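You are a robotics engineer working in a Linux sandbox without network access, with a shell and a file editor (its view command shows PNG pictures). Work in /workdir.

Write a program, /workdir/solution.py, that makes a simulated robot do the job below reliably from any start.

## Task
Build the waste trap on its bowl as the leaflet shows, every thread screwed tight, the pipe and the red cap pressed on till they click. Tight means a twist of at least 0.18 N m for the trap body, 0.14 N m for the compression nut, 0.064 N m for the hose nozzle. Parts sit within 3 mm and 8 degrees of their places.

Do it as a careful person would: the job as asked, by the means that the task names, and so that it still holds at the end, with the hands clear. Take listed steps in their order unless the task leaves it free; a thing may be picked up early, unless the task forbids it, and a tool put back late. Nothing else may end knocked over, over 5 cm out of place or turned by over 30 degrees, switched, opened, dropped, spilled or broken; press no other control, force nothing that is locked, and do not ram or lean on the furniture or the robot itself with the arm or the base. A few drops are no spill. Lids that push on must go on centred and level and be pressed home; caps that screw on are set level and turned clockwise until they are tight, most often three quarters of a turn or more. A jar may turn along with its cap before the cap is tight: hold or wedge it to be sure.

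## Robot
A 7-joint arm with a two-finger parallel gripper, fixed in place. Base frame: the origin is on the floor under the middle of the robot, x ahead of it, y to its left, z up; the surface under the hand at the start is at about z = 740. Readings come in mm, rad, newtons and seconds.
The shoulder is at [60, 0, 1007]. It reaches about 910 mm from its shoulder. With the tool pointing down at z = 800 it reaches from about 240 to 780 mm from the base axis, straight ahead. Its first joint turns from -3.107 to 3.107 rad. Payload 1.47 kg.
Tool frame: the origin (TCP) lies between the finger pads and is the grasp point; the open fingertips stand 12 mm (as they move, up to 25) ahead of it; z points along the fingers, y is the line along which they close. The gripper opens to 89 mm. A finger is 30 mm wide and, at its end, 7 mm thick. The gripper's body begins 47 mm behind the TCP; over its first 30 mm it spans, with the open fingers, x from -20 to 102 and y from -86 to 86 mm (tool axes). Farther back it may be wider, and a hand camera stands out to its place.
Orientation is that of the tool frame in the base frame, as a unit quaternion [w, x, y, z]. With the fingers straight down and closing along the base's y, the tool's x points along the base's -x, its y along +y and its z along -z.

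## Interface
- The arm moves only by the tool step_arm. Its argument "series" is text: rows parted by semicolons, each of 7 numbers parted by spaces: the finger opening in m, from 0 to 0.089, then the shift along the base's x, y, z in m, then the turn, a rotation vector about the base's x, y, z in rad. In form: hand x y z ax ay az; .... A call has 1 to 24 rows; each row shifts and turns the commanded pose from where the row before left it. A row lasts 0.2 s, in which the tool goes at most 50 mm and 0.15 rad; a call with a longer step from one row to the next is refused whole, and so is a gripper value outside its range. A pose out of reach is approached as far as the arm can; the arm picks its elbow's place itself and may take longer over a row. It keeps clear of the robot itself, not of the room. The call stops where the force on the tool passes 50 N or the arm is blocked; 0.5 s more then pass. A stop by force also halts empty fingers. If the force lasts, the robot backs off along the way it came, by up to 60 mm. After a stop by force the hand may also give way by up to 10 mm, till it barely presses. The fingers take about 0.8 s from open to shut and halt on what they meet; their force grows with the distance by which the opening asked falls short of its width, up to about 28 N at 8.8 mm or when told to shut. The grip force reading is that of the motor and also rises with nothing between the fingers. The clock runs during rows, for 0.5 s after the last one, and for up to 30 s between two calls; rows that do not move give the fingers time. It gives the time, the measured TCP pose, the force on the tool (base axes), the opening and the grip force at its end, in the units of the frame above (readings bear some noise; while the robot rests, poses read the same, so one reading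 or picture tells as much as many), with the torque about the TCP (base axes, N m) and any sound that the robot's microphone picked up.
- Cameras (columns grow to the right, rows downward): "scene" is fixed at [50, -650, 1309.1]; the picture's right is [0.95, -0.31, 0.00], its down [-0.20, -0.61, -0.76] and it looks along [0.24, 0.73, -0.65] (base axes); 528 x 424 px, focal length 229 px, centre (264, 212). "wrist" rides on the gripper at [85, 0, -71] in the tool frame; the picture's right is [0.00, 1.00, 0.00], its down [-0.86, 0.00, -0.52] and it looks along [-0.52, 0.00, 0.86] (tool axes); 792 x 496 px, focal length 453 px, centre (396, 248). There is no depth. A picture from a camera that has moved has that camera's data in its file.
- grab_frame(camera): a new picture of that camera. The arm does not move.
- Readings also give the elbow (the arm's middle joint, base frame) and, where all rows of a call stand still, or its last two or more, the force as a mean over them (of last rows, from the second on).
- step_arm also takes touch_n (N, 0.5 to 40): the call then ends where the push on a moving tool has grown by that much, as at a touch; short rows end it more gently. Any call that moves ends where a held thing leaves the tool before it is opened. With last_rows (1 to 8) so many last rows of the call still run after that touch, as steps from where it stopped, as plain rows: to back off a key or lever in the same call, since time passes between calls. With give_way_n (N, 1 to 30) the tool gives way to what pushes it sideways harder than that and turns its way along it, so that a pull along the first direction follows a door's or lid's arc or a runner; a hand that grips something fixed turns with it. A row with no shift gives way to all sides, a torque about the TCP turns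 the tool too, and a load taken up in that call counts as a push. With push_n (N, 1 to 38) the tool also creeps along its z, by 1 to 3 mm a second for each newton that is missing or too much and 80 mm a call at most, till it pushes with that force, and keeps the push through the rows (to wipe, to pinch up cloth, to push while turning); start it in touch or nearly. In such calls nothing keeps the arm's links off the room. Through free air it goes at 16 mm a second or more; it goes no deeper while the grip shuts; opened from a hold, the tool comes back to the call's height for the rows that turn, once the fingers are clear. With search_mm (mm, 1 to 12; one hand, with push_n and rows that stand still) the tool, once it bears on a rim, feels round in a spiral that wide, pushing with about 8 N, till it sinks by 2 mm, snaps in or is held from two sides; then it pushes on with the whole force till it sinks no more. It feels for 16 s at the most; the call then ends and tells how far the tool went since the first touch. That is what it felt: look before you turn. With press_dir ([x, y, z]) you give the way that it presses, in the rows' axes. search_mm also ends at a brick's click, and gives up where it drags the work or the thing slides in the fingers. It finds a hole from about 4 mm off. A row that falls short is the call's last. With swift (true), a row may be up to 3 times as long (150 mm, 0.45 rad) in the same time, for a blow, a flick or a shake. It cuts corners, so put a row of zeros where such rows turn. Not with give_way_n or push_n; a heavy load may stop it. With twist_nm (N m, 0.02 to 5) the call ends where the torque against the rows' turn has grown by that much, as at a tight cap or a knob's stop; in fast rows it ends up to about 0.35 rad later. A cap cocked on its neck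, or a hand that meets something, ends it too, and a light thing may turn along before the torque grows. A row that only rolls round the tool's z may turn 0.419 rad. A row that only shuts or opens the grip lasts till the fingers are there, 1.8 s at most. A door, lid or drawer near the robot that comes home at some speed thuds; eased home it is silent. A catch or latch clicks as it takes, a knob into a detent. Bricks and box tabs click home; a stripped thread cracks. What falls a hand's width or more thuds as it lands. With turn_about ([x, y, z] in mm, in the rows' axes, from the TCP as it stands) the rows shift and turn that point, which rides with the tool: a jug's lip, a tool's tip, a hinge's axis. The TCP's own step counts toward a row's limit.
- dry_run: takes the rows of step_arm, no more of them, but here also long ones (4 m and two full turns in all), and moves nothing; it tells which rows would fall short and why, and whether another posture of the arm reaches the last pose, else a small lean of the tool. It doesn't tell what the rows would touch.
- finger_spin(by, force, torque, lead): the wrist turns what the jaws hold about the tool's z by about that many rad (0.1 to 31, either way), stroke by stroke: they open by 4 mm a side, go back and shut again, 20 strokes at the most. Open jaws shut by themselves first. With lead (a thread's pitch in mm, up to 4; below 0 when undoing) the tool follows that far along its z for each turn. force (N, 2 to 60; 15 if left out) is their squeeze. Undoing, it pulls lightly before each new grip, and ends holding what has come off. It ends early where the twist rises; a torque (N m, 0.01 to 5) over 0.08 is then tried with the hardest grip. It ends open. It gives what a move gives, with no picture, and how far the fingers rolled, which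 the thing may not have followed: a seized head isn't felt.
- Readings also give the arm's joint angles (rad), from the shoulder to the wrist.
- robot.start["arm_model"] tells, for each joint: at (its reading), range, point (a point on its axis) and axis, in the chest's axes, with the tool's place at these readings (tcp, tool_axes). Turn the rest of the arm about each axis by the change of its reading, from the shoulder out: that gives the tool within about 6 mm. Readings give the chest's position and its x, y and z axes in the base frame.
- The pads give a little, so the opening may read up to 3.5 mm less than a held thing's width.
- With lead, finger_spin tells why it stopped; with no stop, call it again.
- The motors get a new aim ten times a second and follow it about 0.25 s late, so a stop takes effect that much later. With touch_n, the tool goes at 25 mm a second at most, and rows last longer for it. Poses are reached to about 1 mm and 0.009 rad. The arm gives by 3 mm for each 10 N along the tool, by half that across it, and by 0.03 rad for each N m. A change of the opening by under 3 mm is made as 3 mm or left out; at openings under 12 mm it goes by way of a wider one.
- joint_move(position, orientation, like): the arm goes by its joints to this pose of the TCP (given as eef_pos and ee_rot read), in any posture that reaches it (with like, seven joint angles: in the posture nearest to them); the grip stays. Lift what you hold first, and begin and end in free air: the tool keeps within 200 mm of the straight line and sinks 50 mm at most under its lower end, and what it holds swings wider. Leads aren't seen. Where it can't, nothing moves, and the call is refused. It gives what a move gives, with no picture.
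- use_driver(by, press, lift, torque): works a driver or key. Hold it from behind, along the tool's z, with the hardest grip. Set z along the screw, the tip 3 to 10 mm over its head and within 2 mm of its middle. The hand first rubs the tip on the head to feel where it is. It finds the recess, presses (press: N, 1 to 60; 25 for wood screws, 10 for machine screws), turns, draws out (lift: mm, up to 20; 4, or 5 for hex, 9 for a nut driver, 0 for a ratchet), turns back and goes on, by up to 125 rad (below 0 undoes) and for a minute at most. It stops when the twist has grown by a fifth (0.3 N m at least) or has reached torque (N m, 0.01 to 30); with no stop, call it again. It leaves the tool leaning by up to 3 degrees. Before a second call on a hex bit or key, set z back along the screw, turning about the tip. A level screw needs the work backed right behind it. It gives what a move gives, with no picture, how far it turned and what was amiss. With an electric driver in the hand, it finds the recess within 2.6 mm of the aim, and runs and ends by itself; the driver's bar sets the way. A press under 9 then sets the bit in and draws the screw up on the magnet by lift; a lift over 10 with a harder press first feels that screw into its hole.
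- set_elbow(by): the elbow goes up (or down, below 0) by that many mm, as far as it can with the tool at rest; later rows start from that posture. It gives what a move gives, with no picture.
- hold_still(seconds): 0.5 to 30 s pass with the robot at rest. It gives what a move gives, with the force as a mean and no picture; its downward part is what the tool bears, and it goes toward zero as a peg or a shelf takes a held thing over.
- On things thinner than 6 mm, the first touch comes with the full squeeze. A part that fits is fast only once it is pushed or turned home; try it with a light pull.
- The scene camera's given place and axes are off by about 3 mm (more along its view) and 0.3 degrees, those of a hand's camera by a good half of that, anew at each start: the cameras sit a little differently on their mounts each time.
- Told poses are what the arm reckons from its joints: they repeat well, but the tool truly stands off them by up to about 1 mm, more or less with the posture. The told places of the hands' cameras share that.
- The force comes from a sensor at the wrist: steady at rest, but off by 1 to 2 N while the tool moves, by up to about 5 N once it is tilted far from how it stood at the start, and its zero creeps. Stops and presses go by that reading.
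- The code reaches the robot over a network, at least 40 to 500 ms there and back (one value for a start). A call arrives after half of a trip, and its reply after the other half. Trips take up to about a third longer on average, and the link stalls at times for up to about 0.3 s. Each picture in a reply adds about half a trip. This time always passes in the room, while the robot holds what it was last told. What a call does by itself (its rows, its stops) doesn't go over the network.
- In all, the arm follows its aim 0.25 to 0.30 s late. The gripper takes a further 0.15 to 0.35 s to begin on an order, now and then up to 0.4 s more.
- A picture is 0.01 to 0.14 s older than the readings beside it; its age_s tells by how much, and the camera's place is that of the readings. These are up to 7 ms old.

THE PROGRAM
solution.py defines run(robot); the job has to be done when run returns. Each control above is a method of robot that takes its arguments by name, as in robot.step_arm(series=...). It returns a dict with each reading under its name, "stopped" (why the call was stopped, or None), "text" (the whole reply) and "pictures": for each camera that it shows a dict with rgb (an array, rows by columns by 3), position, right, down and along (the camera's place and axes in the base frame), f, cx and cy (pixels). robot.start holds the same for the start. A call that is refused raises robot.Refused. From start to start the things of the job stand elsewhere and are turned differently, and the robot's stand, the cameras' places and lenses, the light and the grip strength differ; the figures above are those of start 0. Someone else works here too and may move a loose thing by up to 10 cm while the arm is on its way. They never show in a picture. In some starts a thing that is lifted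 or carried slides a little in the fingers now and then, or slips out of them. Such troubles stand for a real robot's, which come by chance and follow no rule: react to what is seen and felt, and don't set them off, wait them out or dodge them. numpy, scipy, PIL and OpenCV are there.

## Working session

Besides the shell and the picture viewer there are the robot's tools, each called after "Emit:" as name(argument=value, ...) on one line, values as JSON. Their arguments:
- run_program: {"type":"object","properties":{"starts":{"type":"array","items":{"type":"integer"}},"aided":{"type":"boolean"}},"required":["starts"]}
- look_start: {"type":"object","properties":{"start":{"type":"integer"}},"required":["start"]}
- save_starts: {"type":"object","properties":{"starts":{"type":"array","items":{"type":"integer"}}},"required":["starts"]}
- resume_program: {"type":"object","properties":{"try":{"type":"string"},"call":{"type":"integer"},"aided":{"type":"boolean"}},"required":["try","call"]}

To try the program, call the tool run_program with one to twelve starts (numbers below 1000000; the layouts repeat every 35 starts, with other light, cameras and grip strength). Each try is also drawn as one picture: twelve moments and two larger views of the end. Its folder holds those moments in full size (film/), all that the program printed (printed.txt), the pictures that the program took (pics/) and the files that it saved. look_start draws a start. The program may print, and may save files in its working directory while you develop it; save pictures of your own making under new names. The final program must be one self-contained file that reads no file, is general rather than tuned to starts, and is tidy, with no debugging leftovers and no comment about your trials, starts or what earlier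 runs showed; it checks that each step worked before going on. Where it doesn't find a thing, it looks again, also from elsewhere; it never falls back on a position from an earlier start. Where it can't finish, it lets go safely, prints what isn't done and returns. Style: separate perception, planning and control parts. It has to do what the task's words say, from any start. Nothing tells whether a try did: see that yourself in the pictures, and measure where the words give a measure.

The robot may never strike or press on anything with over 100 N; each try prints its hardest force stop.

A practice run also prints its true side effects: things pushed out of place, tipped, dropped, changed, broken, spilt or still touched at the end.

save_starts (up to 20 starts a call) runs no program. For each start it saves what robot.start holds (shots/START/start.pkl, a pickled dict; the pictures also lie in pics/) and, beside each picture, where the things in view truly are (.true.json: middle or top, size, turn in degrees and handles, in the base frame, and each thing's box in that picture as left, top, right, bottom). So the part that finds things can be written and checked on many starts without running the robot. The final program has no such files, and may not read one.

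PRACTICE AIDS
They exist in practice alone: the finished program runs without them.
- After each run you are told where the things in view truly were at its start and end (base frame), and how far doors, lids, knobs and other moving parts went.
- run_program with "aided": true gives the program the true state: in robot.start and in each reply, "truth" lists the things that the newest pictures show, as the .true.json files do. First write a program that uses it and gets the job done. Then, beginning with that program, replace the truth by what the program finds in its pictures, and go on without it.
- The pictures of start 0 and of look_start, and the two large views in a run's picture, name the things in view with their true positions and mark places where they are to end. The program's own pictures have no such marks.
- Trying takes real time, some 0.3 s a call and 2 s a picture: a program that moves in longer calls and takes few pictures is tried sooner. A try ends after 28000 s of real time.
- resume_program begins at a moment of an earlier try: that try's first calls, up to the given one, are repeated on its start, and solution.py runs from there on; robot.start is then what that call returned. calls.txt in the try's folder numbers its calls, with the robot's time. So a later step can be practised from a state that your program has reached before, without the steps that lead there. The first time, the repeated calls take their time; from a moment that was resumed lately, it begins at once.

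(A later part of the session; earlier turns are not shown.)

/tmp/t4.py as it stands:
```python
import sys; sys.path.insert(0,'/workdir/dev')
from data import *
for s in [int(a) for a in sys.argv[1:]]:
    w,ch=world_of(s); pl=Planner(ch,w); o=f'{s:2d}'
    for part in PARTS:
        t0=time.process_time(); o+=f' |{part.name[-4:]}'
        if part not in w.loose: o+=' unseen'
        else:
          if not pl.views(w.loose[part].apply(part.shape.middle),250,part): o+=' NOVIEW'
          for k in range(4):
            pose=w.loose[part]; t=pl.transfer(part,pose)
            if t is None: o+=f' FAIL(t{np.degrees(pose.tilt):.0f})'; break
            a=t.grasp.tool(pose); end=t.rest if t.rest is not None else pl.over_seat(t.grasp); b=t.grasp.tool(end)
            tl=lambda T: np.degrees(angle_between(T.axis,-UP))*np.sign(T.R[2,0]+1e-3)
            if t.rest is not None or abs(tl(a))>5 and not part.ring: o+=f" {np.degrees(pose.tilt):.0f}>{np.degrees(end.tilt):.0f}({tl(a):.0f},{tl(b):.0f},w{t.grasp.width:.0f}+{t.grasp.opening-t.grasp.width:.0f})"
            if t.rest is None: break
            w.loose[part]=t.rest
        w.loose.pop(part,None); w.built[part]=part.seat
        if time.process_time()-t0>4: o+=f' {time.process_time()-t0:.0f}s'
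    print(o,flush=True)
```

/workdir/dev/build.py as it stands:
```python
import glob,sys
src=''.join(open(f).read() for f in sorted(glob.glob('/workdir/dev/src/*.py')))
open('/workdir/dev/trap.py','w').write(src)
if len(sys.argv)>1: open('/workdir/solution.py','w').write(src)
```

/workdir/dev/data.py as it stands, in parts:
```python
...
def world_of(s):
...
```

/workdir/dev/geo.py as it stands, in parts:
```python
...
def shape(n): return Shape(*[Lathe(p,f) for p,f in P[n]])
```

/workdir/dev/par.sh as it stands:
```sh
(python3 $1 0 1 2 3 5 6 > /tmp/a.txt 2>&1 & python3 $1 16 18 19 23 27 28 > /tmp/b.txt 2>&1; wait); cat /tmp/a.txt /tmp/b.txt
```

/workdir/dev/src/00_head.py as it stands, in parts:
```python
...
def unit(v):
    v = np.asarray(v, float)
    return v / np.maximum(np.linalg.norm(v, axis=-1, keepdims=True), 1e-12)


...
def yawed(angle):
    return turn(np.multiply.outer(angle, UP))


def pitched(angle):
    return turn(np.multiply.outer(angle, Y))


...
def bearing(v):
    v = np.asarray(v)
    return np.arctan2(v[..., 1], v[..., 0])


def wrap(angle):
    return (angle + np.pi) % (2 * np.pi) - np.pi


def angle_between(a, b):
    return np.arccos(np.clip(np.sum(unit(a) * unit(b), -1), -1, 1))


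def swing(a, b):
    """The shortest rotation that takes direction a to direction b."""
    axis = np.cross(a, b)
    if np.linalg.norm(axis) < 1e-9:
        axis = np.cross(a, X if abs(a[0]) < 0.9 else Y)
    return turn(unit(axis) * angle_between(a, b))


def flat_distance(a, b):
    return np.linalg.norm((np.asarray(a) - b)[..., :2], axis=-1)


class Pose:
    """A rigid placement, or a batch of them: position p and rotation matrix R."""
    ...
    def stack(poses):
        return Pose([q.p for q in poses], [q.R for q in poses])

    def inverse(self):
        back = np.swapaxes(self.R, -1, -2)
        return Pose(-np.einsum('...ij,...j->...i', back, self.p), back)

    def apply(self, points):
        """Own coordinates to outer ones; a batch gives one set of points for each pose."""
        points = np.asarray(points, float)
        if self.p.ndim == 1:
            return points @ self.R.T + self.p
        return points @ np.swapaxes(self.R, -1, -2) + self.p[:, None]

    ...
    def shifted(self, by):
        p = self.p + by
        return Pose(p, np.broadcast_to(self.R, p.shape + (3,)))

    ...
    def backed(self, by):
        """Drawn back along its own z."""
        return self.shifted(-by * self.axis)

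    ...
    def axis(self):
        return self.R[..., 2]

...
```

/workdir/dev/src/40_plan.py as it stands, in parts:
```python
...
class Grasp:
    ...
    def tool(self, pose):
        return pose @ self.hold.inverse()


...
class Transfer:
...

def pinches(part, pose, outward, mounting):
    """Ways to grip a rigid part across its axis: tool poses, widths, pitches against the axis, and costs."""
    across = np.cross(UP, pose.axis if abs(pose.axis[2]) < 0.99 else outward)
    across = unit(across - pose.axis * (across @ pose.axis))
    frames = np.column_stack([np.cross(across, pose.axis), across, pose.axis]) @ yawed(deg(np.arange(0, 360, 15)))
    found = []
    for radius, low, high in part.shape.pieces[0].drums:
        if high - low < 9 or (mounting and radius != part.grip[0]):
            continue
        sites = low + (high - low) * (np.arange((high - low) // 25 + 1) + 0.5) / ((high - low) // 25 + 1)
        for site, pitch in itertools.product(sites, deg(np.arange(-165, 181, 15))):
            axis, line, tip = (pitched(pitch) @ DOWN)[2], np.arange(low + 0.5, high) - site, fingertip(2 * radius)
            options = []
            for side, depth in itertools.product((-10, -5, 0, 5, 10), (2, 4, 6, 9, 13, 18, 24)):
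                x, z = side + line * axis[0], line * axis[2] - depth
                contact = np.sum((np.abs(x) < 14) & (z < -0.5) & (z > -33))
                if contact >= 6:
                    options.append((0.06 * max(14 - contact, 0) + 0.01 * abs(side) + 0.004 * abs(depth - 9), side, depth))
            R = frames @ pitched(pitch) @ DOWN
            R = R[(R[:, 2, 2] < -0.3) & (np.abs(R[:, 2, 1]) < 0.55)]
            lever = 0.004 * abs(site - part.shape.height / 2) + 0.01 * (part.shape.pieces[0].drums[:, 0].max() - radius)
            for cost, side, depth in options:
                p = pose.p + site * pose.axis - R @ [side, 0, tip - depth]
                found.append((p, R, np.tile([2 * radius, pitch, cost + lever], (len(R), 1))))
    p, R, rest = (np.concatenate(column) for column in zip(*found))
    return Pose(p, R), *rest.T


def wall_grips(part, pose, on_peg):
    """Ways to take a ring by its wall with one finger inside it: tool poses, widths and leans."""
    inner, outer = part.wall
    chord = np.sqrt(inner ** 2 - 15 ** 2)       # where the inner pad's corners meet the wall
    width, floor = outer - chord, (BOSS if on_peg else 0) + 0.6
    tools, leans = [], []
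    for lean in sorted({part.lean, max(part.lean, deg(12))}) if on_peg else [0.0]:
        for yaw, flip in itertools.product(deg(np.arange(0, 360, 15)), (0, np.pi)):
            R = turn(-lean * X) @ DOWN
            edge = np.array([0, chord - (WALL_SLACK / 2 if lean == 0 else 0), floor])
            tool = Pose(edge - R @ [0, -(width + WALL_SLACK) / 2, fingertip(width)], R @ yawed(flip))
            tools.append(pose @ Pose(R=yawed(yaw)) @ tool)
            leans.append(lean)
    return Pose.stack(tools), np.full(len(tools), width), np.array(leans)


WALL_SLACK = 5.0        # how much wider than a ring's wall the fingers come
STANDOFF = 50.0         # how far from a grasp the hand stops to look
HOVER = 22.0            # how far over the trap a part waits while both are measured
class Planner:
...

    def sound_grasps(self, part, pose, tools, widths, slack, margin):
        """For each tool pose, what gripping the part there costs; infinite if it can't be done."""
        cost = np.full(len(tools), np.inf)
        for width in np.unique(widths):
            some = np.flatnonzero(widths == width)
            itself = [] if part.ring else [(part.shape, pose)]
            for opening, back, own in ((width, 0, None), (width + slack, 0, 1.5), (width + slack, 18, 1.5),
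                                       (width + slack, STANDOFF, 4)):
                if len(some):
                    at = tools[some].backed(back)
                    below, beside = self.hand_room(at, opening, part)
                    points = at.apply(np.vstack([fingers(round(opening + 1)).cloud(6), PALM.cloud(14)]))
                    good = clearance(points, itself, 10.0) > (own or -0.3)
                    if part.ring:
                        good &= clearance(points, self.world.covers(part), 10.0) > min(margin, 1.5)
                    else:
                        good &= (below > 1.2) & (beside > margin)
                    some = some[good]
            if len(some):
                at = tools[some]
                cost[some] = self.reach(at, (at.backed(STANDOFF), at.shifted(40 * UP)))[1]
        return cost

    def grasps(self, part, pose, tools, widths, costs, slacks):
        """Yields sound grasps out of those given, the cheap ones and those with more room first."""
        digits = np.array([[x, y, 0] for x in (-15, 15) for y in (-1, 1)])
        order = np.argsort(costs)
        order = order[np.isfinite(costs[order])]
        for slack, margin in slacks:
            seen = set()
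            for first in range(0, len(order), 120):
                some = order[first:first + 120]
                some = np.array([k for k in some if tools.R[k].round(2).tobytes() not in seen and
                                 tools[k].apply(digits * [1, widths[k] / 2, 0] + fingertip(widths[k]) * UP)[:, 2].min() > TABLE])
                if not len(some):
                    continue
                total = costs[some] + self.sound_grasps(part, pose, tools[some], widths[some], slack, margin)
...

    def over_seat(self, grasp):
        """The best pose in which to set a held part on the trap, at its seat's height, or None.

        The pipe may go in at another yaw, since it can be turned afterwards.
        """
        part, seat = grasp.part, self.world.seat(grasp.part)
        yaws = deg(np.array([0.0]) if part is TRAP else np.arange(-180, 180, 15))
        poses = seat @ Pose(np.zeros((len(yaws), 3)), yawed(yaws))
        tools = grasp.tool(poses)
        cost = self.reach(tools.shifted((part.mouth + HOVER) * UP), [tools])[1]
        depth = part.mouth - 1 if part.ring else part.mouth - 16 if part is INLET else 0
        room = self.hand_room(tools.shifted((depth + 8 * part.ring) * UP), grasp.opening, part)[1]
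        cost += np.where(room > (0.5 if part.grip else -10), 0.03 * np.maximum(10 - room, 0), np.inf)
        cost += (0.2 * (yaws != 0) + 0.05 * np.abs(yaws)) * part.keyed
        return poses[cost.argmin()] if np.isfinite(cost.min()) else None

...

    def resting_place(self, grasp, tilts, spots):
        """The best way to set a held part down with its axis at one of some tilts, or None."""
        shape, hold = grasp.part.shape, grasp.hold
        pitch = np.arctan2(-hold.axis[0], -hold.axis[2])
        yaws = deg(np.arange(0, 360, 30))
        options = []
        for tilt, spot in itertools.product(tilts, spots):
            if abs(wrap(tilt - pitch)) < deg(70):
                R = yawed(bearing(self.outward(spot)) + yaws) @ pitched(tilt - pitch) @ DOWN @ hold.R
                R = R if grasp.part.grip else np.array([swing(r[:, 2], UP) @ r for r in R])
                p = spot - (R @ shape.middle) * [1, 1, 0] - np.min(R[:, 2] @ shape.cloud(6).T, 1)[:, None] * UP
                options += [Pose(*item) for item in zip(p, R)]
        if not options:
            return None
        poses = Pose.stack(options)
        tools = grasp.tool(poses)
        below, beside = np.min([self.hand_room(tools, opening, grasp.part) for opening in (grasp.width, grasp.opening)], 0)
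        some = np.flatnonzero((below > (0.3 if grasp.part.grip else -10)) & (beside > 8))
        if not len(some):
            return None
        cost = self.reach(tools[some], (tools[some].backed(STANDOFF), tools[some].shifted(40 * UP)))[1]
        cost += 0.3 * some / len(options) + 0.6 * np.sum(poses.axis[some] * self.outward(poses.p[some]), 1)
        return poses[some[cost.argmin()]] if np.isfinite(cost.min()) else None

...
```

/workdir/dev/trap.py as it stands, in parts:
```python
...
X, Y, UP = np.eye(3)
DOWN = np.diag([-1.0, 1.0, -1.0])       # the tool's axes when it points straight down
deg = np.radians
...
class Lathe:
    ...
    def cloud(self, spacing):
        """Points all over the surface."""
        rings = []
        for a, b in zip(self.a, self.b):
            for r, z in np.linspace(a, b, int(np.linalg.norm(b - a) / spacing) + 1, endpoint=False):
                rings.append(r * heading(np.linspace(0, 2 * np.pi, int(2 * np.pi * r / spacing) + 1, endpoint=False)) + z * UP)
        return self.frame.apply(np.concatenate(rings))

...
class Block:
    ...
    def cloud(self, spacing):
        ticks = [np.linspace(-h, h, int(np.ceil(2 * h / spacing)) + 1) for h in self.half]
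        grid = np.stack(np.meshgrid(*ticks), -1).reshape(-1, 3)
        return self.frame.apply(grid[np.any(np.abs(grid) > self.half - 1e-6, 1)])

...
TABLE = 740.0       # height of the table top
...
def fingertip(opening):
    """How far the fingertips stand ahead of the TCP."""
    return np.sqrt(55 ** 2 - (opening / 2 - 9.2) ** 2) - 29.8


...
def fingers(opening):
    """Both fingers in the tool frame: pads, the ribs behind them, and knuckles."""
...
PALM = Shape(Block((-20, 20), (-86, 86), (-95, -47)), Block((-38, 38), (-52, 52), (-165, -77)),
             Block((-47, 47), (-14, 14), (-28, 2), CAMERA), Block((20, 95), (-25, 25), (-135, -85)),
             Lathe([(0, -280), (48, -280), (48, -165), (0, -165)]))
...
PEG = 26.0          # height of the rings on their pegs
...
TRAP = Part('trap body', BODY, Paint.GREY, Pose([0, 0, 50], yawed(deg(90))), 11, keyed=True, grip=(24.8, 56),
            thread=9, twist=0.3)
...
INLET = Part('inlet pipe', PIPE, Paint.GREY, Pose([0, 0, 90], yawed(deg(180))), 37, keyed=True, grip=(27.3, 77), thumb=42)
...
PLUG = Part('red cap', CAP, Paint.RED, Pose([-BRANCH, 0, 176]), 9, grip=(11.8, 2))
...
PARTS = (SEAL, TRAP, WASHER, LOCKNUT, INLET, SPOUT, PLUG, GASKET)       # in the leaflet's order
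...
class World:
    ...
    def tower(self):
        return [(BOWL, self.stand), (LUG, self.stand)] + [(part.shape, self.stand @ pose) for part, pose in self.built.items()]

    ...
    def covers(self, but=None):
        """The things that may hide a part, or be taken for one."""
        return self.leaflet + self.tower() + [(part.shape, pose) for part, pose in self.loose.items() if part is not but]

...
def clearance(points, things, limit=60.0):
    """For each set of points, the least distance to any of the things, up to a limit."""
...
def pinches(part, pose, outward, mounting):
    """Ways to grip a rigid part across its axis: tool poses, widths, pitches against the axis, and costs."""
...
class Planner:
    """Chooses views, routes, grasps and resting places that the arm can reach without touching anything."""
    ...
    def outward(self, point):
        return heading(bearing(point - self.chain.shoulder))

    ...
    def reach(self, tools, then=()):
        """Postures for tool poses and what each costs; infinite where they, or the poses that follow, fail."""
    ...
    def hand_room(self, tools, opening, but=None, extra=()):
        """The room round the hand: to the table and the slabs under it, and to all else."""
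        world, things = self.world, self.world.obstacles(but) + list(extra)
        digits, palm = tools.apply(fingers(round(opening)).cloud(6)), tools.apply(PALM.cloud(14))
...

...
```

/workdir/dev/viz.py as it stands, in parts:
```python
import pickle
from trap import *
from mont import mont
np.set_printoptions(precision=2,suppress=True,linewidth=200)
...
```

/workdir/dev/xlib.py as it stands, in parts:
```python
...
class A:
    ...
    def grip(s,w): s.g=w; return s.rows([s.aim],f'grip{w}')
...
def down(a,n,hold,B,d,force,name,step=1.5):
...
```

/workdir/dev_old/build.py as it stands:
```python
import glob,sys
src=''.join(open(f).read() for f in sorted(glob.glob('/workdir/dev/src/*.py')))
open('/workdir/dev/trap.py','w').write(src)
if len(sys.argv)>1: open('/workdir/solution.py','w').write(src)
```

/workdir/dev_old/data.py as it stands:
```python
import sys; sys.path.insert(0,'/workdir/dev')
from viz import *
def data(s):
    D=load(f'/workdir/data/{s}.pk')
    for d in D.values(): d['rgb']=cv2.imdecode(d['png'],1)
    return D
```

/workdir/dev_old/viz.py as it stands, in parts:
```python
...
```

```bash
cd /workdir; ls . dev dev_old; cat dev/xlib.py
```

```text
.:
data
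dev
dev_old
out
pics
runs
shots
solution.py
start0

dev:
__pycache__
build.py
crop.py
data.py
geo.py
lg.sh
ly.pkl
meas.py
meas2.py
mont.py
par.sh
sh.py
src
trap.py
truth.py
viz.py
xlib.py

dev_old:
__pycache__
build.py
crop.py
data.py
geo.py
lg.sh
ly.pkl
meas.py
meas2.py
mont.py
sh.py
src
trap.py
truth.py
viz.py
xlib.py
"""experiment helpers on top of the built program"""
import pickle, time
from trap import *
np.set_printoptions(precision=2,suppress=True,linewidth=200)
DOWN=np.diag([-1.,1,-1])
CAMT=np.array([[0,1,0],[-0.8562,0,-0.5167],[-0.5167,0,0.8562]]).T
def tool(p,xdir,z=(0,0,-1.)):
    z=unit(z); x=heading(xdir); x=unit(x-z*(x@z)); return Pose(p,np.column_stack([x,np.cross(z,x),z]))
def view(t,az,el,d,top=False):
    al=heading(az)*np.cos(el)-UP*np.sin(el); r=heading(az+np.pi/2)*(-1 if top else 1); C=np.column_stack([r,np.cross(al,r),al]); R=C@CAMT.T
    u,_,v=np.linalg.svd(R); R=u@v
    return Pose(np.array(t,float)-al*d-R@np.array([85,0,-71.]),R)
LOG=open('log.txt','a')
def say(*a): print(*a,file=LOG,flush=True)
SKIP=('t','eef_pos','ee_rot','force','mean force','wrist_torque','grip_width','finger_force','joint angles','elbow','chest position','chest axes',"joints allow a turn about the tool's z of")
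class A:
    def __init__(s,robot,ch=None):
        s.r=robot; s.take(robot.start); s.aim=s.pose; s.g=89.; s.n=0; s.truth={}; s.tk(robot.start)
        s.ch=Chain(robot.start if 'arm_model' in robot.start else pickle.load(open('/workdir/shots/8/start.pkl','rb')))
    def tk(s,r):
        for x in r.get('truth') or []: s.truth[x['name']]=x
    def take(s,r):
        s.last=r; q=r['ee_rot']; s.pose=Pose(r['eef_pos'],Rotation.from_quat([q[1],q[2],q[3],q[0]]).as_matrix()); s.q=np.array(r['joint angles']); s.w=r['grip_width']; s.f=np.array(r.get('mean force',r['force']))
    def rep(s,tag,r):
        extra=[l for l in r['text'].split('\n') if l.split(':')[0] not in SKIP]
        say(f"#{s.n} {tag} t={r['t']} p={s.pose.p} dp={s.pose.p-s.aim.p} dR={np.degrees(turn_vector(s.pose.R@s.aim.R.T))} F={s.f} T={r['wrist_torque']} w={s.w} ff={r['finger_force']}",extra or '')
    def call(s,name,tag='',**k):
        r=getattr(s.r,name)(**k); s.n+=1; s.take(r); s.rep(tag or name,r); s.aim=s.pose; return r
    def rows(s,poses,tag='',**k):
        for i in range(0,len(poses),24):
            out=[]
            for P in poses[i:i+24]:
                out.append(' '.join(f'{x:.6f}' for x in [s.g/1000,*((P.p-s.aim.p)/1000),*turn_vector(P.R@s.aim.R.T)])); s.aim=P
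            r=s.r.step_arm(series=';'.join(out),**k); s.n+=1; s.take(r); s.rep(tag,r)
            bad=r['stopped'] or 'out of reach' in r['text']
            if bad or 'push_n' in k or 'give_way_n' in k: s.aim=s.pose
            if bad: return r
        return r
    def line(s,P,step=45,frm=None):
        a=frm or s.aim; w=turn_vector(P.R@a.R.T); n=int(np.ceil(max(np.linalg.norm(P.p-a.p)/step,np.linalg.norm(w)/0.14,1)))
        return [Pose(a.p+(P.p-a.p)*u,turn(w*u)@a.R) for u in np.arange(1,n+1)/n]
    def go(s,P,step=45,tag='go',**k): return s.rows(s.line(P,step),tag,**k)
    def by(s,d,step=45,tag='by',**k): return s.go(s.aim.shifted(np.array(d,float)),step,tag,**k)
    def ik(s,P):
        q,ok=s.ch.solve(Pose.stack([P])); return q[0],ok[0]
    def over(s,P,z=950):
        a=Pose([*s.aim.p[:2],max(s.aim.p[2],z)],s.aim.R); b=Pose([*P.p[:2],max(P.p[2],z)],P.R)
        rows=s.line(a) if a.p[2]>s.aim.p[2]+1 else []
        qa=s.ch.solve(Pose.stack([a]),s.q)[0][0]; qb,ok=s.ik(b)
        while not ok and b.p[2]>P.p[2]+1: b=Pose([*b.p[:2],max(P.p[2],b.p[2]-30)],b.R); qb,ok=s.ik(b)
        if not ok: say('== unreachable',b.p,qb); return None
        F=s.ch.forward(qa+(qb-qa)*np.linspace(0,1,201)[:,None])[0]
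        cost=np.maximum(np.linalg.norm(np.diff(F.p,axis=0),axis=1)/45,np.linalg.norm(turn_vector(F.R[1:]@F.R[:-1].swapaxes(1,2)),axis=1)/0.135)
        c=np.r_[0,np.cumsum(cost)]; n=max(1,int(np.ceil(c[-1]))); u=np.interp(np.arange(1,n)/n*c[-1],c,np.linspace(0,1,201))
        if n>1:
            F=s.ch.forward(qa+(qb-qa)*u[:,None])[0]; rows+=[F[i] for i in range(n-1)]
        rows.append(b)
        if b.p[2]>P.p[2]+1: rows+=s.line(P,frm=b)
        r=s.rows(rows+[rows[-1]],'over'); say('    q',s.q,'plan',s.ik(P)[0]); return r
    def grip(s,w): s.g=w; return s.rows([s.aim],f'grip{w}')
    def still(s,n=2,**k): return s.rows([s.aim]*n,'still',**k)
    def pic(s,name,cam='wrist'):
        r=s.r.grab_frame(camera=cam); s.n+=1; s.tk(r); P=r['pictures'][cam]; s.lastpic=r
        if 'heard' in r['text']: say('== PIC HEARD',r['text'])
        pickle.dump(dict(P,p=s.pose.p,R=s.pose.R,w=s.w,truth=r.get('truth')),open(f'{name}.pkl','wb')); return P
    def T(s,n): return np.array(s.truth[n]['centre'],float)
def tip(w): return 25.2-55+np.sqrt(55**2-(w/2-9.2)**2)
def mask(pic,T,w):
    m=np.zeros(pic.free.shape,np.uint8); t=tip(w)
    for s in (-1,1):
        for xs,ys,zs in (((-16,16),(-0.5,8.5),(-37,1)),((-10,10),(6,15),(-45,-8)),((-14,14),(3,30),(-62,-32))):
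            c=np.array([[x,s*(w/2+y),t+z] for x in xs for y in ys for z in zs])
            cv2.fillConvexPoly(m,cv2.convexHull(pic.project(T.apply(c)).astype(np.int32)),1)
    pic.free=cv2.dilate(m,np.ones((5,5),np.uint8))==0
def shot(a,name):
    p=Picture(a.pic(name),getattr(a,'mount',None)); mask(p,a.pose,a.w); p.tool=a.pose; return p
def show(name,pic,items):
    from viz import overlay
    cv2.imwrite(name+'.png',overlay(pic,items,None,450,sp=2))
def fresh(a,n,z=1050):
    """truth of n, seen anew"""
    a.pic('tmp'); return a.truth[n]
def foot(t): return np.array([*t['centre'][:2],t['foot_top_z'][0]])
def cal(a,th):
    B=foot(th['trap bowl stand'])
    for tries in range(3):
        b=bearing(B-[60,0,0]); pics=[]; moved=False
        for k,(az,el,d) in enumerate([(180,85,170),(90,60,250),(-90,50,150),(180,50,230)]):
            a.over(view(B+[0,0,50],b+deg(az),deg(el),d),z=900 if k==0 else 0); pics.append(shot(a,f'cal{k}'))
            B2=foot(a.truth['trap bowl stand'])
            if np.abs(B2-B).max()>1.5: B=B2; moved=True; break
        if not moved: break
    a.mount,bowl=calibrate(BOWL,Pose(B),pics); say('mount',a.mount.p,np.degrees(turn_vector(a.mount.R)),bowl.p); pickle.dump((a.mount,bowl),open('cal.pk','wb')); return bowl
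def tr(t): return t['centre'],t['yaw'],t['tilt'],t['foot_top_z']
def setup(robot):
    import os
    from truth import truth
    st=int(os.getcwd().split('start')[-1].split('_')[0]); th=truth(st); a=A(robot); a.truth={**th,**a.truth}; a.st=st
    a.mount,bowl=pickle.load(open(f'/workdir/runs/{"011" if st==8 else "009"}_start{st}/cal.pk','rb')); a.g=a.w
    return a
OFF={'trap body':(13,np.pi/2),'inlet pipe':(24.5,np.pi)}
def guess(a,n):
    t=a.truth[n]; p=foot(t); y=deg(t['yaw'])
    if n in OFF: y+=OFF[n][1]; p=p-heading(y)*OFF[n][0]
    return Pose(p,yawed(y))
def seen(a,n,shape,dz,yw=None,name='x',doubt=(4,0.5,1e-4,0.2),covers=()):
    """hover with TCP dz over the foot of n, look, refine"""
    for k in range(3):
        G=guess(a,n); y=bearing(G.p-[60,0,0]) if yw is None else yw(G)
        a.over(tool(G.p+[0,0,dz],y),z=0 if flat_distance(G.p,a.aim.p)<30 else 1010); p=shot(a,name); G2=guess(a,n)
        if np.linalg.norm(G2.p-G.p)<8: break
    P,q=refine(shape,G2,[p],doubt,covers=covers); say('== seen',n,P.p,np.degrees(P.yaw).round(1),round(q,2),tr(a.truth[n])); return P,y
def inhand(a,shape,hold,name='h',doubt=(1,1,0.02,0.05)):
    p=shot(a,name); P,q=refine(shape,a.pose@hold,[p],doubt,reaches=(7,5,3,2,1.5)); h=a.pose.inverse()@P; say('== hold',h.p,'was',hold.p,'tilt',np.degrees(P.tilt).round(1),round(q,2)); return h,p
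def extra(r): return [l for l in r['text'].split('\n') if l.split(':')[0] not in SKIP]
def pick(a,n,shape,top,tipz,w,yw=None,cmd=0):
    a.g=w+14; P,y=seen(a,n,shape,top+45,yw,doubt=(4,0.5,0.05 if 'pipe' in n else 1e-4,0.2))
    T=tool(P.apply([0,0,tipz+tip(w)]),y,-P.axis); a.go(T,step=12); a.still(1); a.grip(cmd); hold=a.pose.inverse()@P; say('== grip',a.w,a.f); a.by([0,0,30],step=10)
    return inhand(a,shape,hold,n[-4:]+'0',(2,1,0.03,0.1))[0]
def put(a,n,shape,hold,tn,tshape,off,R,gap=20):
    for k in range(3):
        B=guess(a,tn); G=Pose(B.apply(off)+[0,0,gap],R(B))@hold.inverse(); a.over(G,z=0 if flat_distance(G.p,a.aim.p)<30 else 1030)
        hold,p=inhand(a,shape,hold,n[-4:]+'1',(3,1,0.03,0.15))
        if np.linalg.norm(guess(a,tn).p-B.p)<5: break
    B,q=refine(tshape,guess(a,tn),[p],(3,0.7,0.005,0.05),covers=[(shape,a.pose@hold)]); say('== target',B.p,np.degrees(B.yaw).round(1),round(q,2),guess(a,tn).p,np.degrees(guess(a,tn).yaw))
    P=a.pose@hold; G=Pose(B.apply(off)+[0,0,4],swing(P.axis,UP)@P.R if n!='inlet pipe' else R(B)); a.go(G@hold.inverse(),step=5); a.still(1); return hold,B
def facing(a,hold,dy=0): return lambda B: (lambda R: swing(R[:,2],UP)@R)(tool(B.p,bearing(B.p-[60,0,0])+deg(dy)).R@hold.R)
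def screw(a,n,w,twist,step,strokes=6):
    tot=0
    for k in range(strokes):
        room=2.95-a.q[6]; m=int(room/step); y0=a.pose.yaw; q0=a.q[6]
        r=a.rows([a.aim.turned(yawed(-step*i),a.aim.p).shifted([0,0,-3*step*i/6.283]) for i in range(1,m+1)],'turn',twist_nm=twist); tot+=a.q[6]-q0; a.pic('x')
        say('== turn',np.degrees(tot).round(0),a.pose.p,a.f,r['wrist_torque'],extra(r),tr(a.truth[n]))
        if r['stopped']: return
        a.grip(w+9); a.rows([a.aim.turned(yawed(0.4*i),a.aim.p) for i in range(1,int((a.q[6]+2.9)/0.4)+1)]); a.grip(0)
def down(a,n,hold,B,d,force,name,step=1.5):
    r=a.by([0,0,-d],step=step,touch_n=force); shot(a,name); say('== down',n,(a.pose@hold).p-B.p,a.f,extra(r),tr(a.truth[n])); return r
def leave(a,n,w,name):
    a.grip(w+12); a.by([0,0,40]); shot(a,name); say('== left',n,tr(a.truth[n]),'call',a.n)
```

View /workdir/start0/pics/000_scene.png

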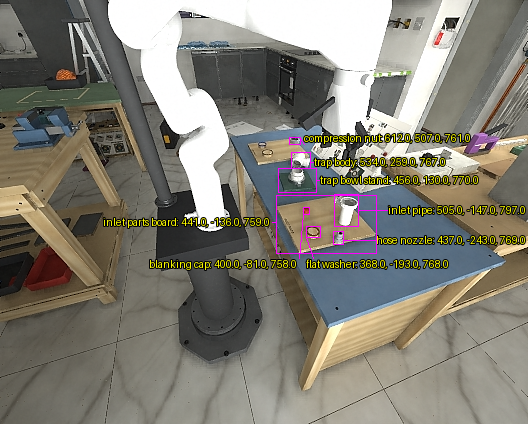

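```bash
cd /workdir; cat > /tmp/t5.py <<'E'
import sys; sys.path.insert(0,'/workdir/dev')
from data import *
for s,part in [(1,INLET),(27,INLET),(28,INLET),(3,TRAP),(0,PLUG)]:
    w,ch=world_of(s); pl=Planner(ch,w)
    for p in PARTS[:PARTS.index(part)]: w.loose.pop(p,None); w.built[p]=p.seat
    pose=w.loose[part]; out=pl.outward(pose.p)
    print(s,part.name,'p',pose.p,'r',flat_distance(pose.p,ch.shoulder).round(),'axis·out',(pose.axis@out).round(2),'axis',pose.axis,'x',pose.R[:,0],'x·out',(pose.R[:,0]@out).round(2))
    print('   near',[(p.name,round(float(clearance(pose.apply(part.shape.cloud(6)),[(p.shape,q)],200)))) for p,q in w.loose.items() if p is not part and flat_distance(q.p,pose.p)<150],'leaflet',clearance(pose.apply(part.shape.cloud(6)),w.leaflet,300).round(),'tower',clearance(pose.apply(part.shape.cloud(6)),w.tower(),300).round())
    t0=time.time(); tools,widths,pitches,costs=pinches(part,pose,out,False); n=len(tools)
    q,c=pl.reach(tools); ok=np.isfinite(c); print('   n',n,'reach',ok.sum(),round(time.time()-t0,1))
    i=np.flatnonzero(ok); c2=pl.reach(tools[i],(tools[i].backed(50),))[1]; c3=pl.reach(tools[i],(tools[i].shifted(40*UP),))[1]; print('   back',np.isfinite(c2).sum(),'up',np.isfinite(c3).sum())
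    i=i[np.isfinite(c2+c3)][:1500]
    for wd in np.unique(widths[i]):
        j=i[widths[i]==wd]; b,s_=pl.hand_room(tools[j],wd+8,part); own=clearance(tools[j].apply(np.vstack([fingers(round(wd+1)).cloud(6),PALM.cloud(14)])),[(part.shape,pose)],10.)
        print('   w',wd,len(j),'below',(b>1.2).sum(),'beside',(s_>1).sum(),'own',(own>-.3).sum(),'all',((b>1.2)&(s_>1)&(own>-.3)).sum(),'pitches',np.unique(np.degrees(pitches[j][(b>1.2)&(s_>1)&(own>-.3)]).round()))
E
python3 dev/build.py; python3 /tmp/t5.py
```

```text
1 inlet pipe p [690.11 246.52 771.51] r 677.0 axis·out 0.88 axis [ 0.99 -0.12  0.02] x [-0.11 -0.95 -0.3 ] x·out -0.45
   near [('hose nozzle', 74), ('red cap', 88), ('flat washer', 54)] leaflet 173 tower 267
   n 15750 reach 6110 2.4
   back 6021 up 6094
   w 39.8 1500 below 351 beside 292 own 1490 all 156 pitches [-135. -120. -105.  -90.   75.   90.  105.  120.  135.  150.]
27 inlet pipe p [706.35 194.02 773.57] r 675.0 axis·out 0.75 axis [ 0.91 -0.42 -0.  ] x [-0.4  -0.86 -0.31] x·out -0.63
   near [('hose nozzle', 67), ('flat washer', 72)] leaflet 154 tower 300
   n 15750 reach 6658 2.3
   back 6602 up 6634
   w 39.8 1500 below 510 beside 877 own 1492 all 456 pitches [-135. -120. -105.  -90.  -75.   75.   90.  105.  120.  135.  150.]
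28 inlet pipe p [743.3  215.61 773.2 ] r 717.0 axis·out 0.77 axis [ 0.92 -0.38 -0.06] x [-0.38 -0.89 -0.26] x·out -0.63
   near [('hose nozzle', 90)] leaflet 217 tower 300
   n 16800 reach 5383 2.5
   back 5366 up 5361
   w 39.8 1500 below 387 beside 813 own 1404 all 329 pitches [-120. -105.  -90.   90.  105.  120.  135.  150.]
3 trap body p [310.37 683.69 753.4 ] r 728.0 axis·out 0.0 axis [-0.  0.  1.] x [ 0.01 -1.    0.  ] x·out -0.93
   near [('compression nut', 71)] leaflet 92 tower 116
   n 30240 reach 11060 4.4
   back 10903 up 10845
   w 59.8 1500 below 233 beside 1221 own 32 all 30 pitches [-30. -15.  15.]
0 red cap p [399.41 -80.4  748.5 ] r 349.0 axis·out -0.16 axis [-0.11  0.2   0.97] x [0.99 0.01 0.12] x·out 0.97
   near [('flat washer', 82)] leaflet 272 tower 152
   n 8120 reach 4761 0.8
   back 4553 up 4644
   w 23.6 1500 below 0 beside 729 own 1500 all 0 pitches []
```

```bash
cd /workdir; python3 - <<'E'
import re
s=open('dev/src/40_plan.py').read()
a=s.index('def pinches('); b=s.index('def wall_grips(')
new='''def pinches(part, pose, outward, tilt=None):
    """Ways to grip a rigid part across its axis: tool poses, widths and costs.

    With a tilt, the part is to be set down on the table at that tilt; without, it is to go onto the trap.
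    """
    across = np.cross(UP, pose.axis if abs(pose.axis[2]) < 0.99 else outward)
    across = unit(across - pose.axis * (across @ pose.axis))
    frames = np.column_stack([np.cross(across, pose.axis), across, pose.axis]) @ yawed(deg(np.arange(0, 360, 15)))
    drums, floor = part.shape.pieces[0].drums, pose.apply(part.shape.cloud(6))[:, 2].min()
    offsets = np.array(list(itertools.product(np.arange(-12, 12.1, 1.5), [0], -np.arange(1.5, 25, 1.5))))
    if tilt is None:
        drums, slants = drums[drums[:, 0] == part.grip[0]], np.arange(-60, 61, 15) if part is INLET else [0]
    else:
        slants = np.arange(-60, 61, 15)

    def lowest(R, width):
        """The height of the fingers' lowest corner over the point that they hold, for each offset."""
        return -offsets @ R[2] - 15 * abs(R[2, 0]) - (width / 2 + 11) * abs(R[2, 1])

    found = []
    for (radius, low, high), slant in itertools.product(drums[drums[:, 2] - drums[:, 1] > 9], deg(slants)):
        count, placed = (high - low) // 25 + 1, pitched(slant) @ DOWN
        held = pitched((tilt or 0) - slant) @ DOWN
        for site in low + (high - low) * (np.arange(count) + 0.5) / count:
            line = offsets[:, None] + (np.arange(low + 0.5, high) - site)[:, None] * held[2]
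            contact = np.sum((np.abs(line[..., 0]) < 14) & (line[..., 2] < -0.5) & (line[..., 2] > -33), 1)
            costs = np.where(contact >= 6, 0.06 * np.maximum(14 - contact, 0), np.inf) + slant ** 2 * (2 if tilt is None else 1)
            costs += 0.01 * np.abs(offsets[:, 0]) + 0.004 * np.abs(offsets[:, 2] + 9) + 0.004 * abs(site - part.shape.height / 2)
            if tilt is not None:
                under = {0: site, 180: part.shape.height - site}.get(round(np.degrees(tilt)), drums[:, 0].max())
                drop = np.maximum(-under - lowest(placed, 0), 0)
                costs += np.where(drop < MOST_DROP, 0.05 * drop, np.inf) + 0.01 * (drums[:, 0].max() - radius)
            centre = pose.p + site * pose.axis
            for R in frames @ held:
                if R[2, 2] > -0.3 or abs(R[2, 1]) > 0.55 or part.keyed and abs(np.sin(tilt or 0)) > 0.5 > abs(R[:, 1] @ pose.R[:, 0]) - 0.4:
                    continue
                left = np.where(centre[2] + lowest(R, 2 * radius) > floor + 1.4, costs + angle_between(R[:, 2], -UP) ** 2, np.inf)
                for _ in range(5):
                    if np.isfinite(left.min()):
                        offset = offsets[left.argmin()]
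                        found.append((centre - R @ (offset + fingertip(2 * radius) * UP), R, 2 * radius, left.min()))
                        left[np.linalg.norm(offsets - offset, axis=1) < 4] = np.inf
    if not found:
        return Pose(np.zeros((0, 3)), np.zeros((0, 3, 3))), np.zeros(0), np.zeros(0)
    p, R, widths, costs = map(np.array, zip(*found))
    return Pose(p, R), widths, costs


'''
s=s[:a]+new+s[b:]
s=s.replace("WALL_SLACK = 5.0 ","MOST_DROP = 4.0         # how far over the table a part may be let go when the fingers reach lower than it\nWALL_SLACK = 5.0 ")
a=s.index('    def sound_grasps('); b=s.index('    def over_seat(')
new='''    def sound_grasps(self, part, pose, tools, widths, slack, margin):
        """For each tool pose, what gripping the part there costs; infinite if it can't be done."""
        cost = self.reach(tools, (tools.backed(STANDOFF), tools.shifted(40 * UP)))[1]
        for width in np.unique(widths):
            for opening, back, own in ((width, 0, -0.3), (width + slack, 0, 1.5), (width + slack, 18, 1.5),
                                       (width + slack, STANDOFF, 4)):
                some = np.flatnonzero((widths == width) & np.isfinite(cost))
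                if not len(some):
                    break
                at = tools[some].backed(back)
                points = at.apply(np.vstack([fingers(round(opening + 1)).cloud(6), PALM.cloud(14)]))
                if part.ring:
                    good = clearance(points, self.world.covers(part), 10.0) > margin
                else:
                    good = clearance(points, [(part.shape, pose)], 5.0) > own
                    below, beside = self.hand_room(at[good], opening, part)
                    good[good] = (below > 1.2) & (beside > margin)
                cost[some[~good]] = np.inf
        return cost

    def grasps(self, part, pose, tools, widths, costs, slacks):
        """Yields sound grasps out of those given, the cheap ones and those with more room first."""
        order = np.argsort(costs)
        for slack, margin in slacks:
            seen = set()
            for first in range(0, len(order), 100):
                some = np.array([k for k in order[first:first + 100] if tools.R[k].round(2).tobytes() not in seen])
                if not len(some):
                    continue
                total = costs[some] + self.sound_grasps(part, pose, tools[some], widths[some], slack, margin)
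                for k in some[np.argsort(total)][:np.isfinite(total).sum()]:
                    if tools.R[k].round(2).tobytes() not in seen:
                        seen.add(tools.R[k].round(2).tobytes())
                        yield Grasp(part, tools[k].inverse() @ pose, widths[k], widths[k] + slack)

'''
s=s[:a]+new+s[b:]
a=s.index('    def resting_place(')
new='''    def resting_place(self, grasp, tilt, spots):
        """The best pose in which to set a held part down with its axis at a tilt, or None."""
        shape, hold = grasp.part.shape, grasp.hold
        slant = tilt - np.arctan2(-hold.axis[0], -hold.axis[2])
        options = []
        for spot in spots:
            R = yawed(bearing(self.outward(spot)) + deg(np.arange(0, 360, 30))) @ pitched(slant) @ DOWN @ hold.R
            R = R if grasp.part.grip else np.array([swing(r[:, 2], UP) @ r for r in R])
            p = spot - (R @ shape.middle) * [1, 1, 0] - np.min(R[:, 2] @ shape.cloud(6).T, 1)[:, None] * UP
            options += [Pose(*item) for item in zip(p, R)]
        if not options:
            return None
        poses = Pose.stack(options)
        tools = grasp.tool(poses)
        cost = self.reach(tools, (tools.backed(STANDOFF), tools.shifted(40 * UP)))[1]
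        cost += 0.3 * np.arange(len(poses)) / len(poses) + 0.6 * np.sum(poses.axis * self.outward(poses.p), 1)
        for k in np.argsort(cost)[:np.isfinite(cost).sum()]:
            below, beside = self.hand_room(tools[[k]], grasp.opening, grasp.part)
            if beside > 8 and (below > -MOST_DROP - 1 or grasp.part.ring):
                return poses[k]
        return None

    def transfer(self, part, pose):
        """What to do next with a loose part: onto the trap if that can be done, else a step toward it."""
        if part.ring:
            tools, widths, leans = wall_grips(part, pose, on_peg=abs(pose.p[2] - TABLE - PEG) < 5)
            grasps = self.grasps(part, pose, tools, widths, 3 * leans, [(WALL_SLACK, 1.5)])
        else:
            grasps = self.grasps(part, pose, *pinches(part, pose, self.outward(pose.p)), SLACKS)
        for grasp in itertools.islice(grasps, 40):
            if self.over_seat(grasp) is not None:
                return Transfer(grasp)
        return None if part.ring else self.restaging(part, pose)

    def restaging(self, part, pose):
        """A move that leaves a part within easy reach: upright if possible, else lying, else upside down."""
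        spots = self.spots(part)
        for tilts in ([0] * (part is not INLET), deg([90, -90]), [np.pi] * (pose.axis[2] < -0.9)):
            for tilt in tilts:
                grasps = self.grasps(part, pose, *pinches(part, pose, self.outward(pose.p), tilt), SLACKS)
                for grasp in itertools.islice(grasps, 30):
                    rest = self.resting_place(grasp, tilt, spots)
                    if rest is not None:
                        return Transfer(grasp, rest)
        return None
'''
s=s[:a]+new
s=s.replace("STANDOFF = 50.0 ","SLACKS = (14, 4), (8, 1)    # how much wider than a rigid part they come, and the room they need then\nSTANDOFF = 50.0 ")
open('dev/src/40_plan.py','w').write(s)
E
python3 dev/build.py; time sh dev/par.sh /tmp/t4.py
```

```text
Traceback (most recent call last):
  File "/tmp/t4.py", line 11, in <module>
    pose=w.loose[part]; t=pl.transfer(part,pose)
                          ~~~~~~~~~~~^^^^^^^^^^^
  File "/workdir/dev/trap.py", line 1437, in transfer
    return None if part.ring else self.restaging(part, pose)
                                  ~~~~~~~~~~~~~~^^^^^^^^^^^^
  File "/workdir/dev/trap.py", line 1442, in restaging
    for tilts in ([0] * (part is not INLET), deg([90, -90]), [np.pi] * (pose.axis[2] < -0.9)):
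                                                             ~~~~~~~~^~~~~~~~~~~~~~~~~~~~~~~
TypeError: can't multiply sequence by non-int of type 'numpy.bool'
Traceback (most recent call last):
  File "/tmp/t4.py", line 11, in <module>
    pose=w.loose[part]; t=pl.transfer(part,pose)
                          ~~~~~~~~~~~^^^^^^^^^^^
  File "/workdir/dev/trap.py", line 1437, in transfer
    return None if part.ring else self.restaging(part, pose)
                                  ~~~~~~~~~~~~~~^^^^^^^^^^^^
  File "/workdir/dev/trap.py", line 1442, in restaging
    for tilts in ([0] * (part is not INLET), deg([90, -90]), [np.pi] * (pose.axis[2] < -0.9)):
                                                             ~~~~~~~~^~~~~~~~~~~~~~~~~~~~~~~
TypeError: can't multiply sequence by non-int of type 'numpy.bool'
real	0m1.115s
user	0m1.920s
sys	0m0.097s
```

```bash
cd /workdir; python3 - <<'E'
s=open('dev/src/40_plan.py').read()
a=s.index('def pinches('); b=s.index('def wall_grips(')
new='''def lowest_corner(R, offsets, width):
    """The height of the fingers' lowest corner over the point that they hold, which lies at offsets from their tips."""
    return -offsets @ R[2] - 15 * abs(R[2, 0]) - (width / 2 + 11) * abs(R[2, 1])


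def pinches(part, pose, outward, tilts=None):
    """Ways to grip a rigid part across its axis: tool poses, widths and costs.

    With tilts, the part is to be set down on the table at one of them; without, it is to go onto the trap.
    """
    across = np.cross(UP, pose.axis if abs(pose.axis[2]) < 0.99 else outward)
    across = unit(across - pose.axis * (across @ pose.axis))
    frames = np.column_stack([np.cross(across, pose.axis), across, pose.axis]) @ yawed(deg(np.arange(0, 360, 15)))
    drums, floor = part.shape.pieces[0].drums, pose.apply(part.shape.cloud(6))[:, 2].min()
    widest, slants = drums[:, 0].max(), deg(np.arange(-60, 61, 15) if tilts or part is INLET else [0])
    drums = drums[drums[:, 2] - drums[:, 1] > 9] if tilts else drums[drums[:, 0] == part.grip[0]]
    offsets = np.array(list(itertools.product(np.arange(-12, 12.1, 1.5), [0], -np.arange(1.5, 25, 1.5))))
    found = []
    for (radius, low, high), tilt, slant in itertools.product(drums, tilts or [0], slants):
        held, lying, count = pitched(slant - tilt) @ DOWN, abs(np.sin(tilt)) > 0.5, (high - low) // 25 + 1
        turns = frames @ held
        turns = turns[(turns[:, 2, 2] < -0.3) & (np.abs(turns[:, 2, 1]) < 0.55)]
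        turns = turns[np.abs(turns[:, :, 1] @ pose.R[:, 0]) > 0.9] if part.keyed and lying else turns
        for site in low + (high - low) * (np.arange(count) + 0.5) / count:
            line = offsets[:, None] + (np.arange(low + 0.5, high) - site)[:, None] * held[2]
            contact = np.sum((np.abs(line[..., 0]) < 14) & (line[..., 2] < -0.5) & (line[..., 2] > -33), 1)
            costs = np.where(contact >= 6, 0.06 * np.maximum(14 - contact, 0), np.inf) + slant ** 2 * (1 if tilts else 2)
            costs += 0.01 * np.abs(offsets[:, 0]) + 0.004 * np.abs(offsets[:, 2] + 9) + 0.004 * abs(site - part.shape.height / 2)
            if tilts:
                under = widest if lying else part.shape.height - site if tilt else site
                drop = np.maximum(-under - lowest_corner(pitched(slant) @ DOWN, offsets, 0), 0)
                costs += np.where(drop < MOST_DROP, 0.05 * drop, np.inf) + 0.01 * (widest - radius)
            centre = pose.p + site * pose.axis
            for R in turns:
                clear = centre[2] + lowest_corner(R, offsets, 2 * radius) > floor + 1.4
                left = np.where(clear, costs + angle_between(R[:, 2], -UP) ** 2, np.inf)
                for _ in range(5):
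                    if np.isfinite(left.min()):
                        offset = offsets[left.argmin()]
                        found.append((centre - R @ (offset + fingertip(2 * radius) * UP), R, 2 * radius, left.min()))
                        left[np.linalg.norm(offsets - offset, axis=1) < 4] = np.inf
    p, R, widths, costs = map(np.array, zip(*found)) if found else np.zeros((4, 0))
    return Pose(p, R), widths, costs


'''
s=s[:a]+new+s[b:]
s=s.replace('''    def resting_place(self, grasp, tilt, spots):
        """The best pose in which to set a held part down with its axis at a tilt, or None."""
        shape, hold = grasp.part.shape, grasp.hold
        slant = tilt - np.arctan2(-hold.axis[0], -hold.axis[2])
''','''    def resting_place(self, grasp, tilts, spots):
        """The best pose in which to set a held part down with its axis at one of some tilts, or None."""
        shape, hold = grasp.part.shape, grasp.hold
        slant = min(wrap(np.array(tilts) + np.arctan2(hold.axis[0], -hold.axis[2])), key=abs)
''')
a=s.index("        for tilts in ([0] *")
s=s[:a]+'''        for tilts, allowed in (([0], part is not INLET), ([np.pi / 2, -np.pi / 2], True), ([np.pi], pose.axis[2] < -0.9)):
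            grasps = self.grasps(part, pose, *pinches(part, pose, self.outward(pose.p), tilts), SLACKS) if allowed else ()
            for grasp in itertools.islice(grasps, 30):
                rest = self.resting_place(grasp, tilts, spots)
                if rest is not None:
                    return Transfer(grasp, rest)
        return None
'''
open('dev/src/40_plan.py','w').write(s)
E
python3 dev/build.py; time sh dev/par.sh /tmp/t4.py
```

```text
 0 |ring |body 96>0(57,-45,w50+14) 0>0(0,0,w54+14) 0>0(0,0,w54+14) 0>0(0,0,w54+14) |sher | nut 0>0(15,15,w57+14) |pipe |zzle | cap FAIL(t13) |sher
 1 |ring |body FAIL(t0) |sher | nut 0>0(15,15,w57+14) |pipe FAIL(t89) |zzle | cap |sher
 2 |ring |body 0>0(15,15,w54+14) 0>0(0,0,w54+14) 0>0(0,0,w54+14) 0>0(0,0,w54+14) |sher | nut 0>0(15,15,w57+14) |pipe 41>0(-11,30,w55+14) |zzle | cap 174>90(66,-30,w24+14) 90>90(0,0,w24+14) 90>90(0,0,w24+14) 90>90(0,0,w24+14) |sher
 3 |ring |body FAIL(t0) |sher | nut 1>0(30,30,w57+14) |pipe 85>0(55,-30,w55+14) |zzle 105>90(-0,15,w29+14) 90>0(-30,60,w29+14) | cap |sher
 5 |ring |body FAIL(t0) |sher | nut 0>0(30,30,w57+14) |pipe 84>0(54,-30,w55+14) |zzle | cap 176>90(57,-30,w24+14) 90>90(0,0,w24+14) 90>90(0,0,w24+14) 90>90(0,0,w24+14) |sher
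 6 |ring |body 0>0(45,45,w54+14) 0>0(0,0,w54+14) 0>0(0,0,w54+14) 0>0(0,0,w54+14) |sher | nut 22>0(-22,0,w57+14) |pipe 85>0(56,-30,w55+14) |zzle | cap |sher
16 |ring |body 15>0(4,15,w50+14) 0>0(0,0,w54+14) 0>0(0,0,w54+14) 0>0(0,0,w54+14) |sher | nut 18>0(30,45,w57+14) |pipe |zzle | cap |sher
18 |ring |body 0>0(0,0,w54+14) 0>0(0,0,w54+14) 0>0(0,0,w54+14) 0>0(0,0,w54+14) |sher | nut 23>0(-23,0,w57+14) |pipe 84>0(54,-30,w55+14) |zzle 104>90(-14,0,w29+14) 90>90(0,0,w29+14) 90>90(0,0,w29+14) 90>90(0,0,w29+14) | cap |sher
19 |ring |body 1>0(29,30,w54+14) 0>0(0,0,w54+14) 0>0(0,0,w54+14) 0>0(0,0,w54+14) |sher | nut 23>0(23,0,w57+14) |pipe 77>0(-48,30,w55+14) |zzle 104>90(-14,0,w29+14) 90>0(-30,60,w29+14) | cap |sher
23 |ring |body 1>0(16,15,w54+14) 0>0(0,0,w54+14) 0>0(0,0,w54+14) 0>0(0,0,w54+14) |sher | nut 0>0(30,30,w57+14) |pipe 39>0(24,-15,w55+14) |zzle | cap 174>90(61,-30,w24+14) 90>90(0,0,w24+14) 90>90(0,0,w24+14) 90>90(0,0,w24+14) |sher
27 |ring |body FAIL(t22) |sher | nut 27>0(27,0,w57+14) |pipe FAIL(t90) |zzle | cap 176>90(64,-30,w24+14) 90>90(0,0,w24+14) 90>90(0,0,w24+14) 90>90(0,0,w24+14) |sher
28 |ring |body unseen |sher | nut 25>0(25,0,w57+14) |pipe FAIL(t94) |zzle | cap 180>90(60,-30,w24+14) 90>90(0,0,w24+14) 90>90(0,0,w24+14) 90>90(0,0,w24+14) |sher
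real	0m33.914s
user	1m5.948s
sys	0m0.810s
```

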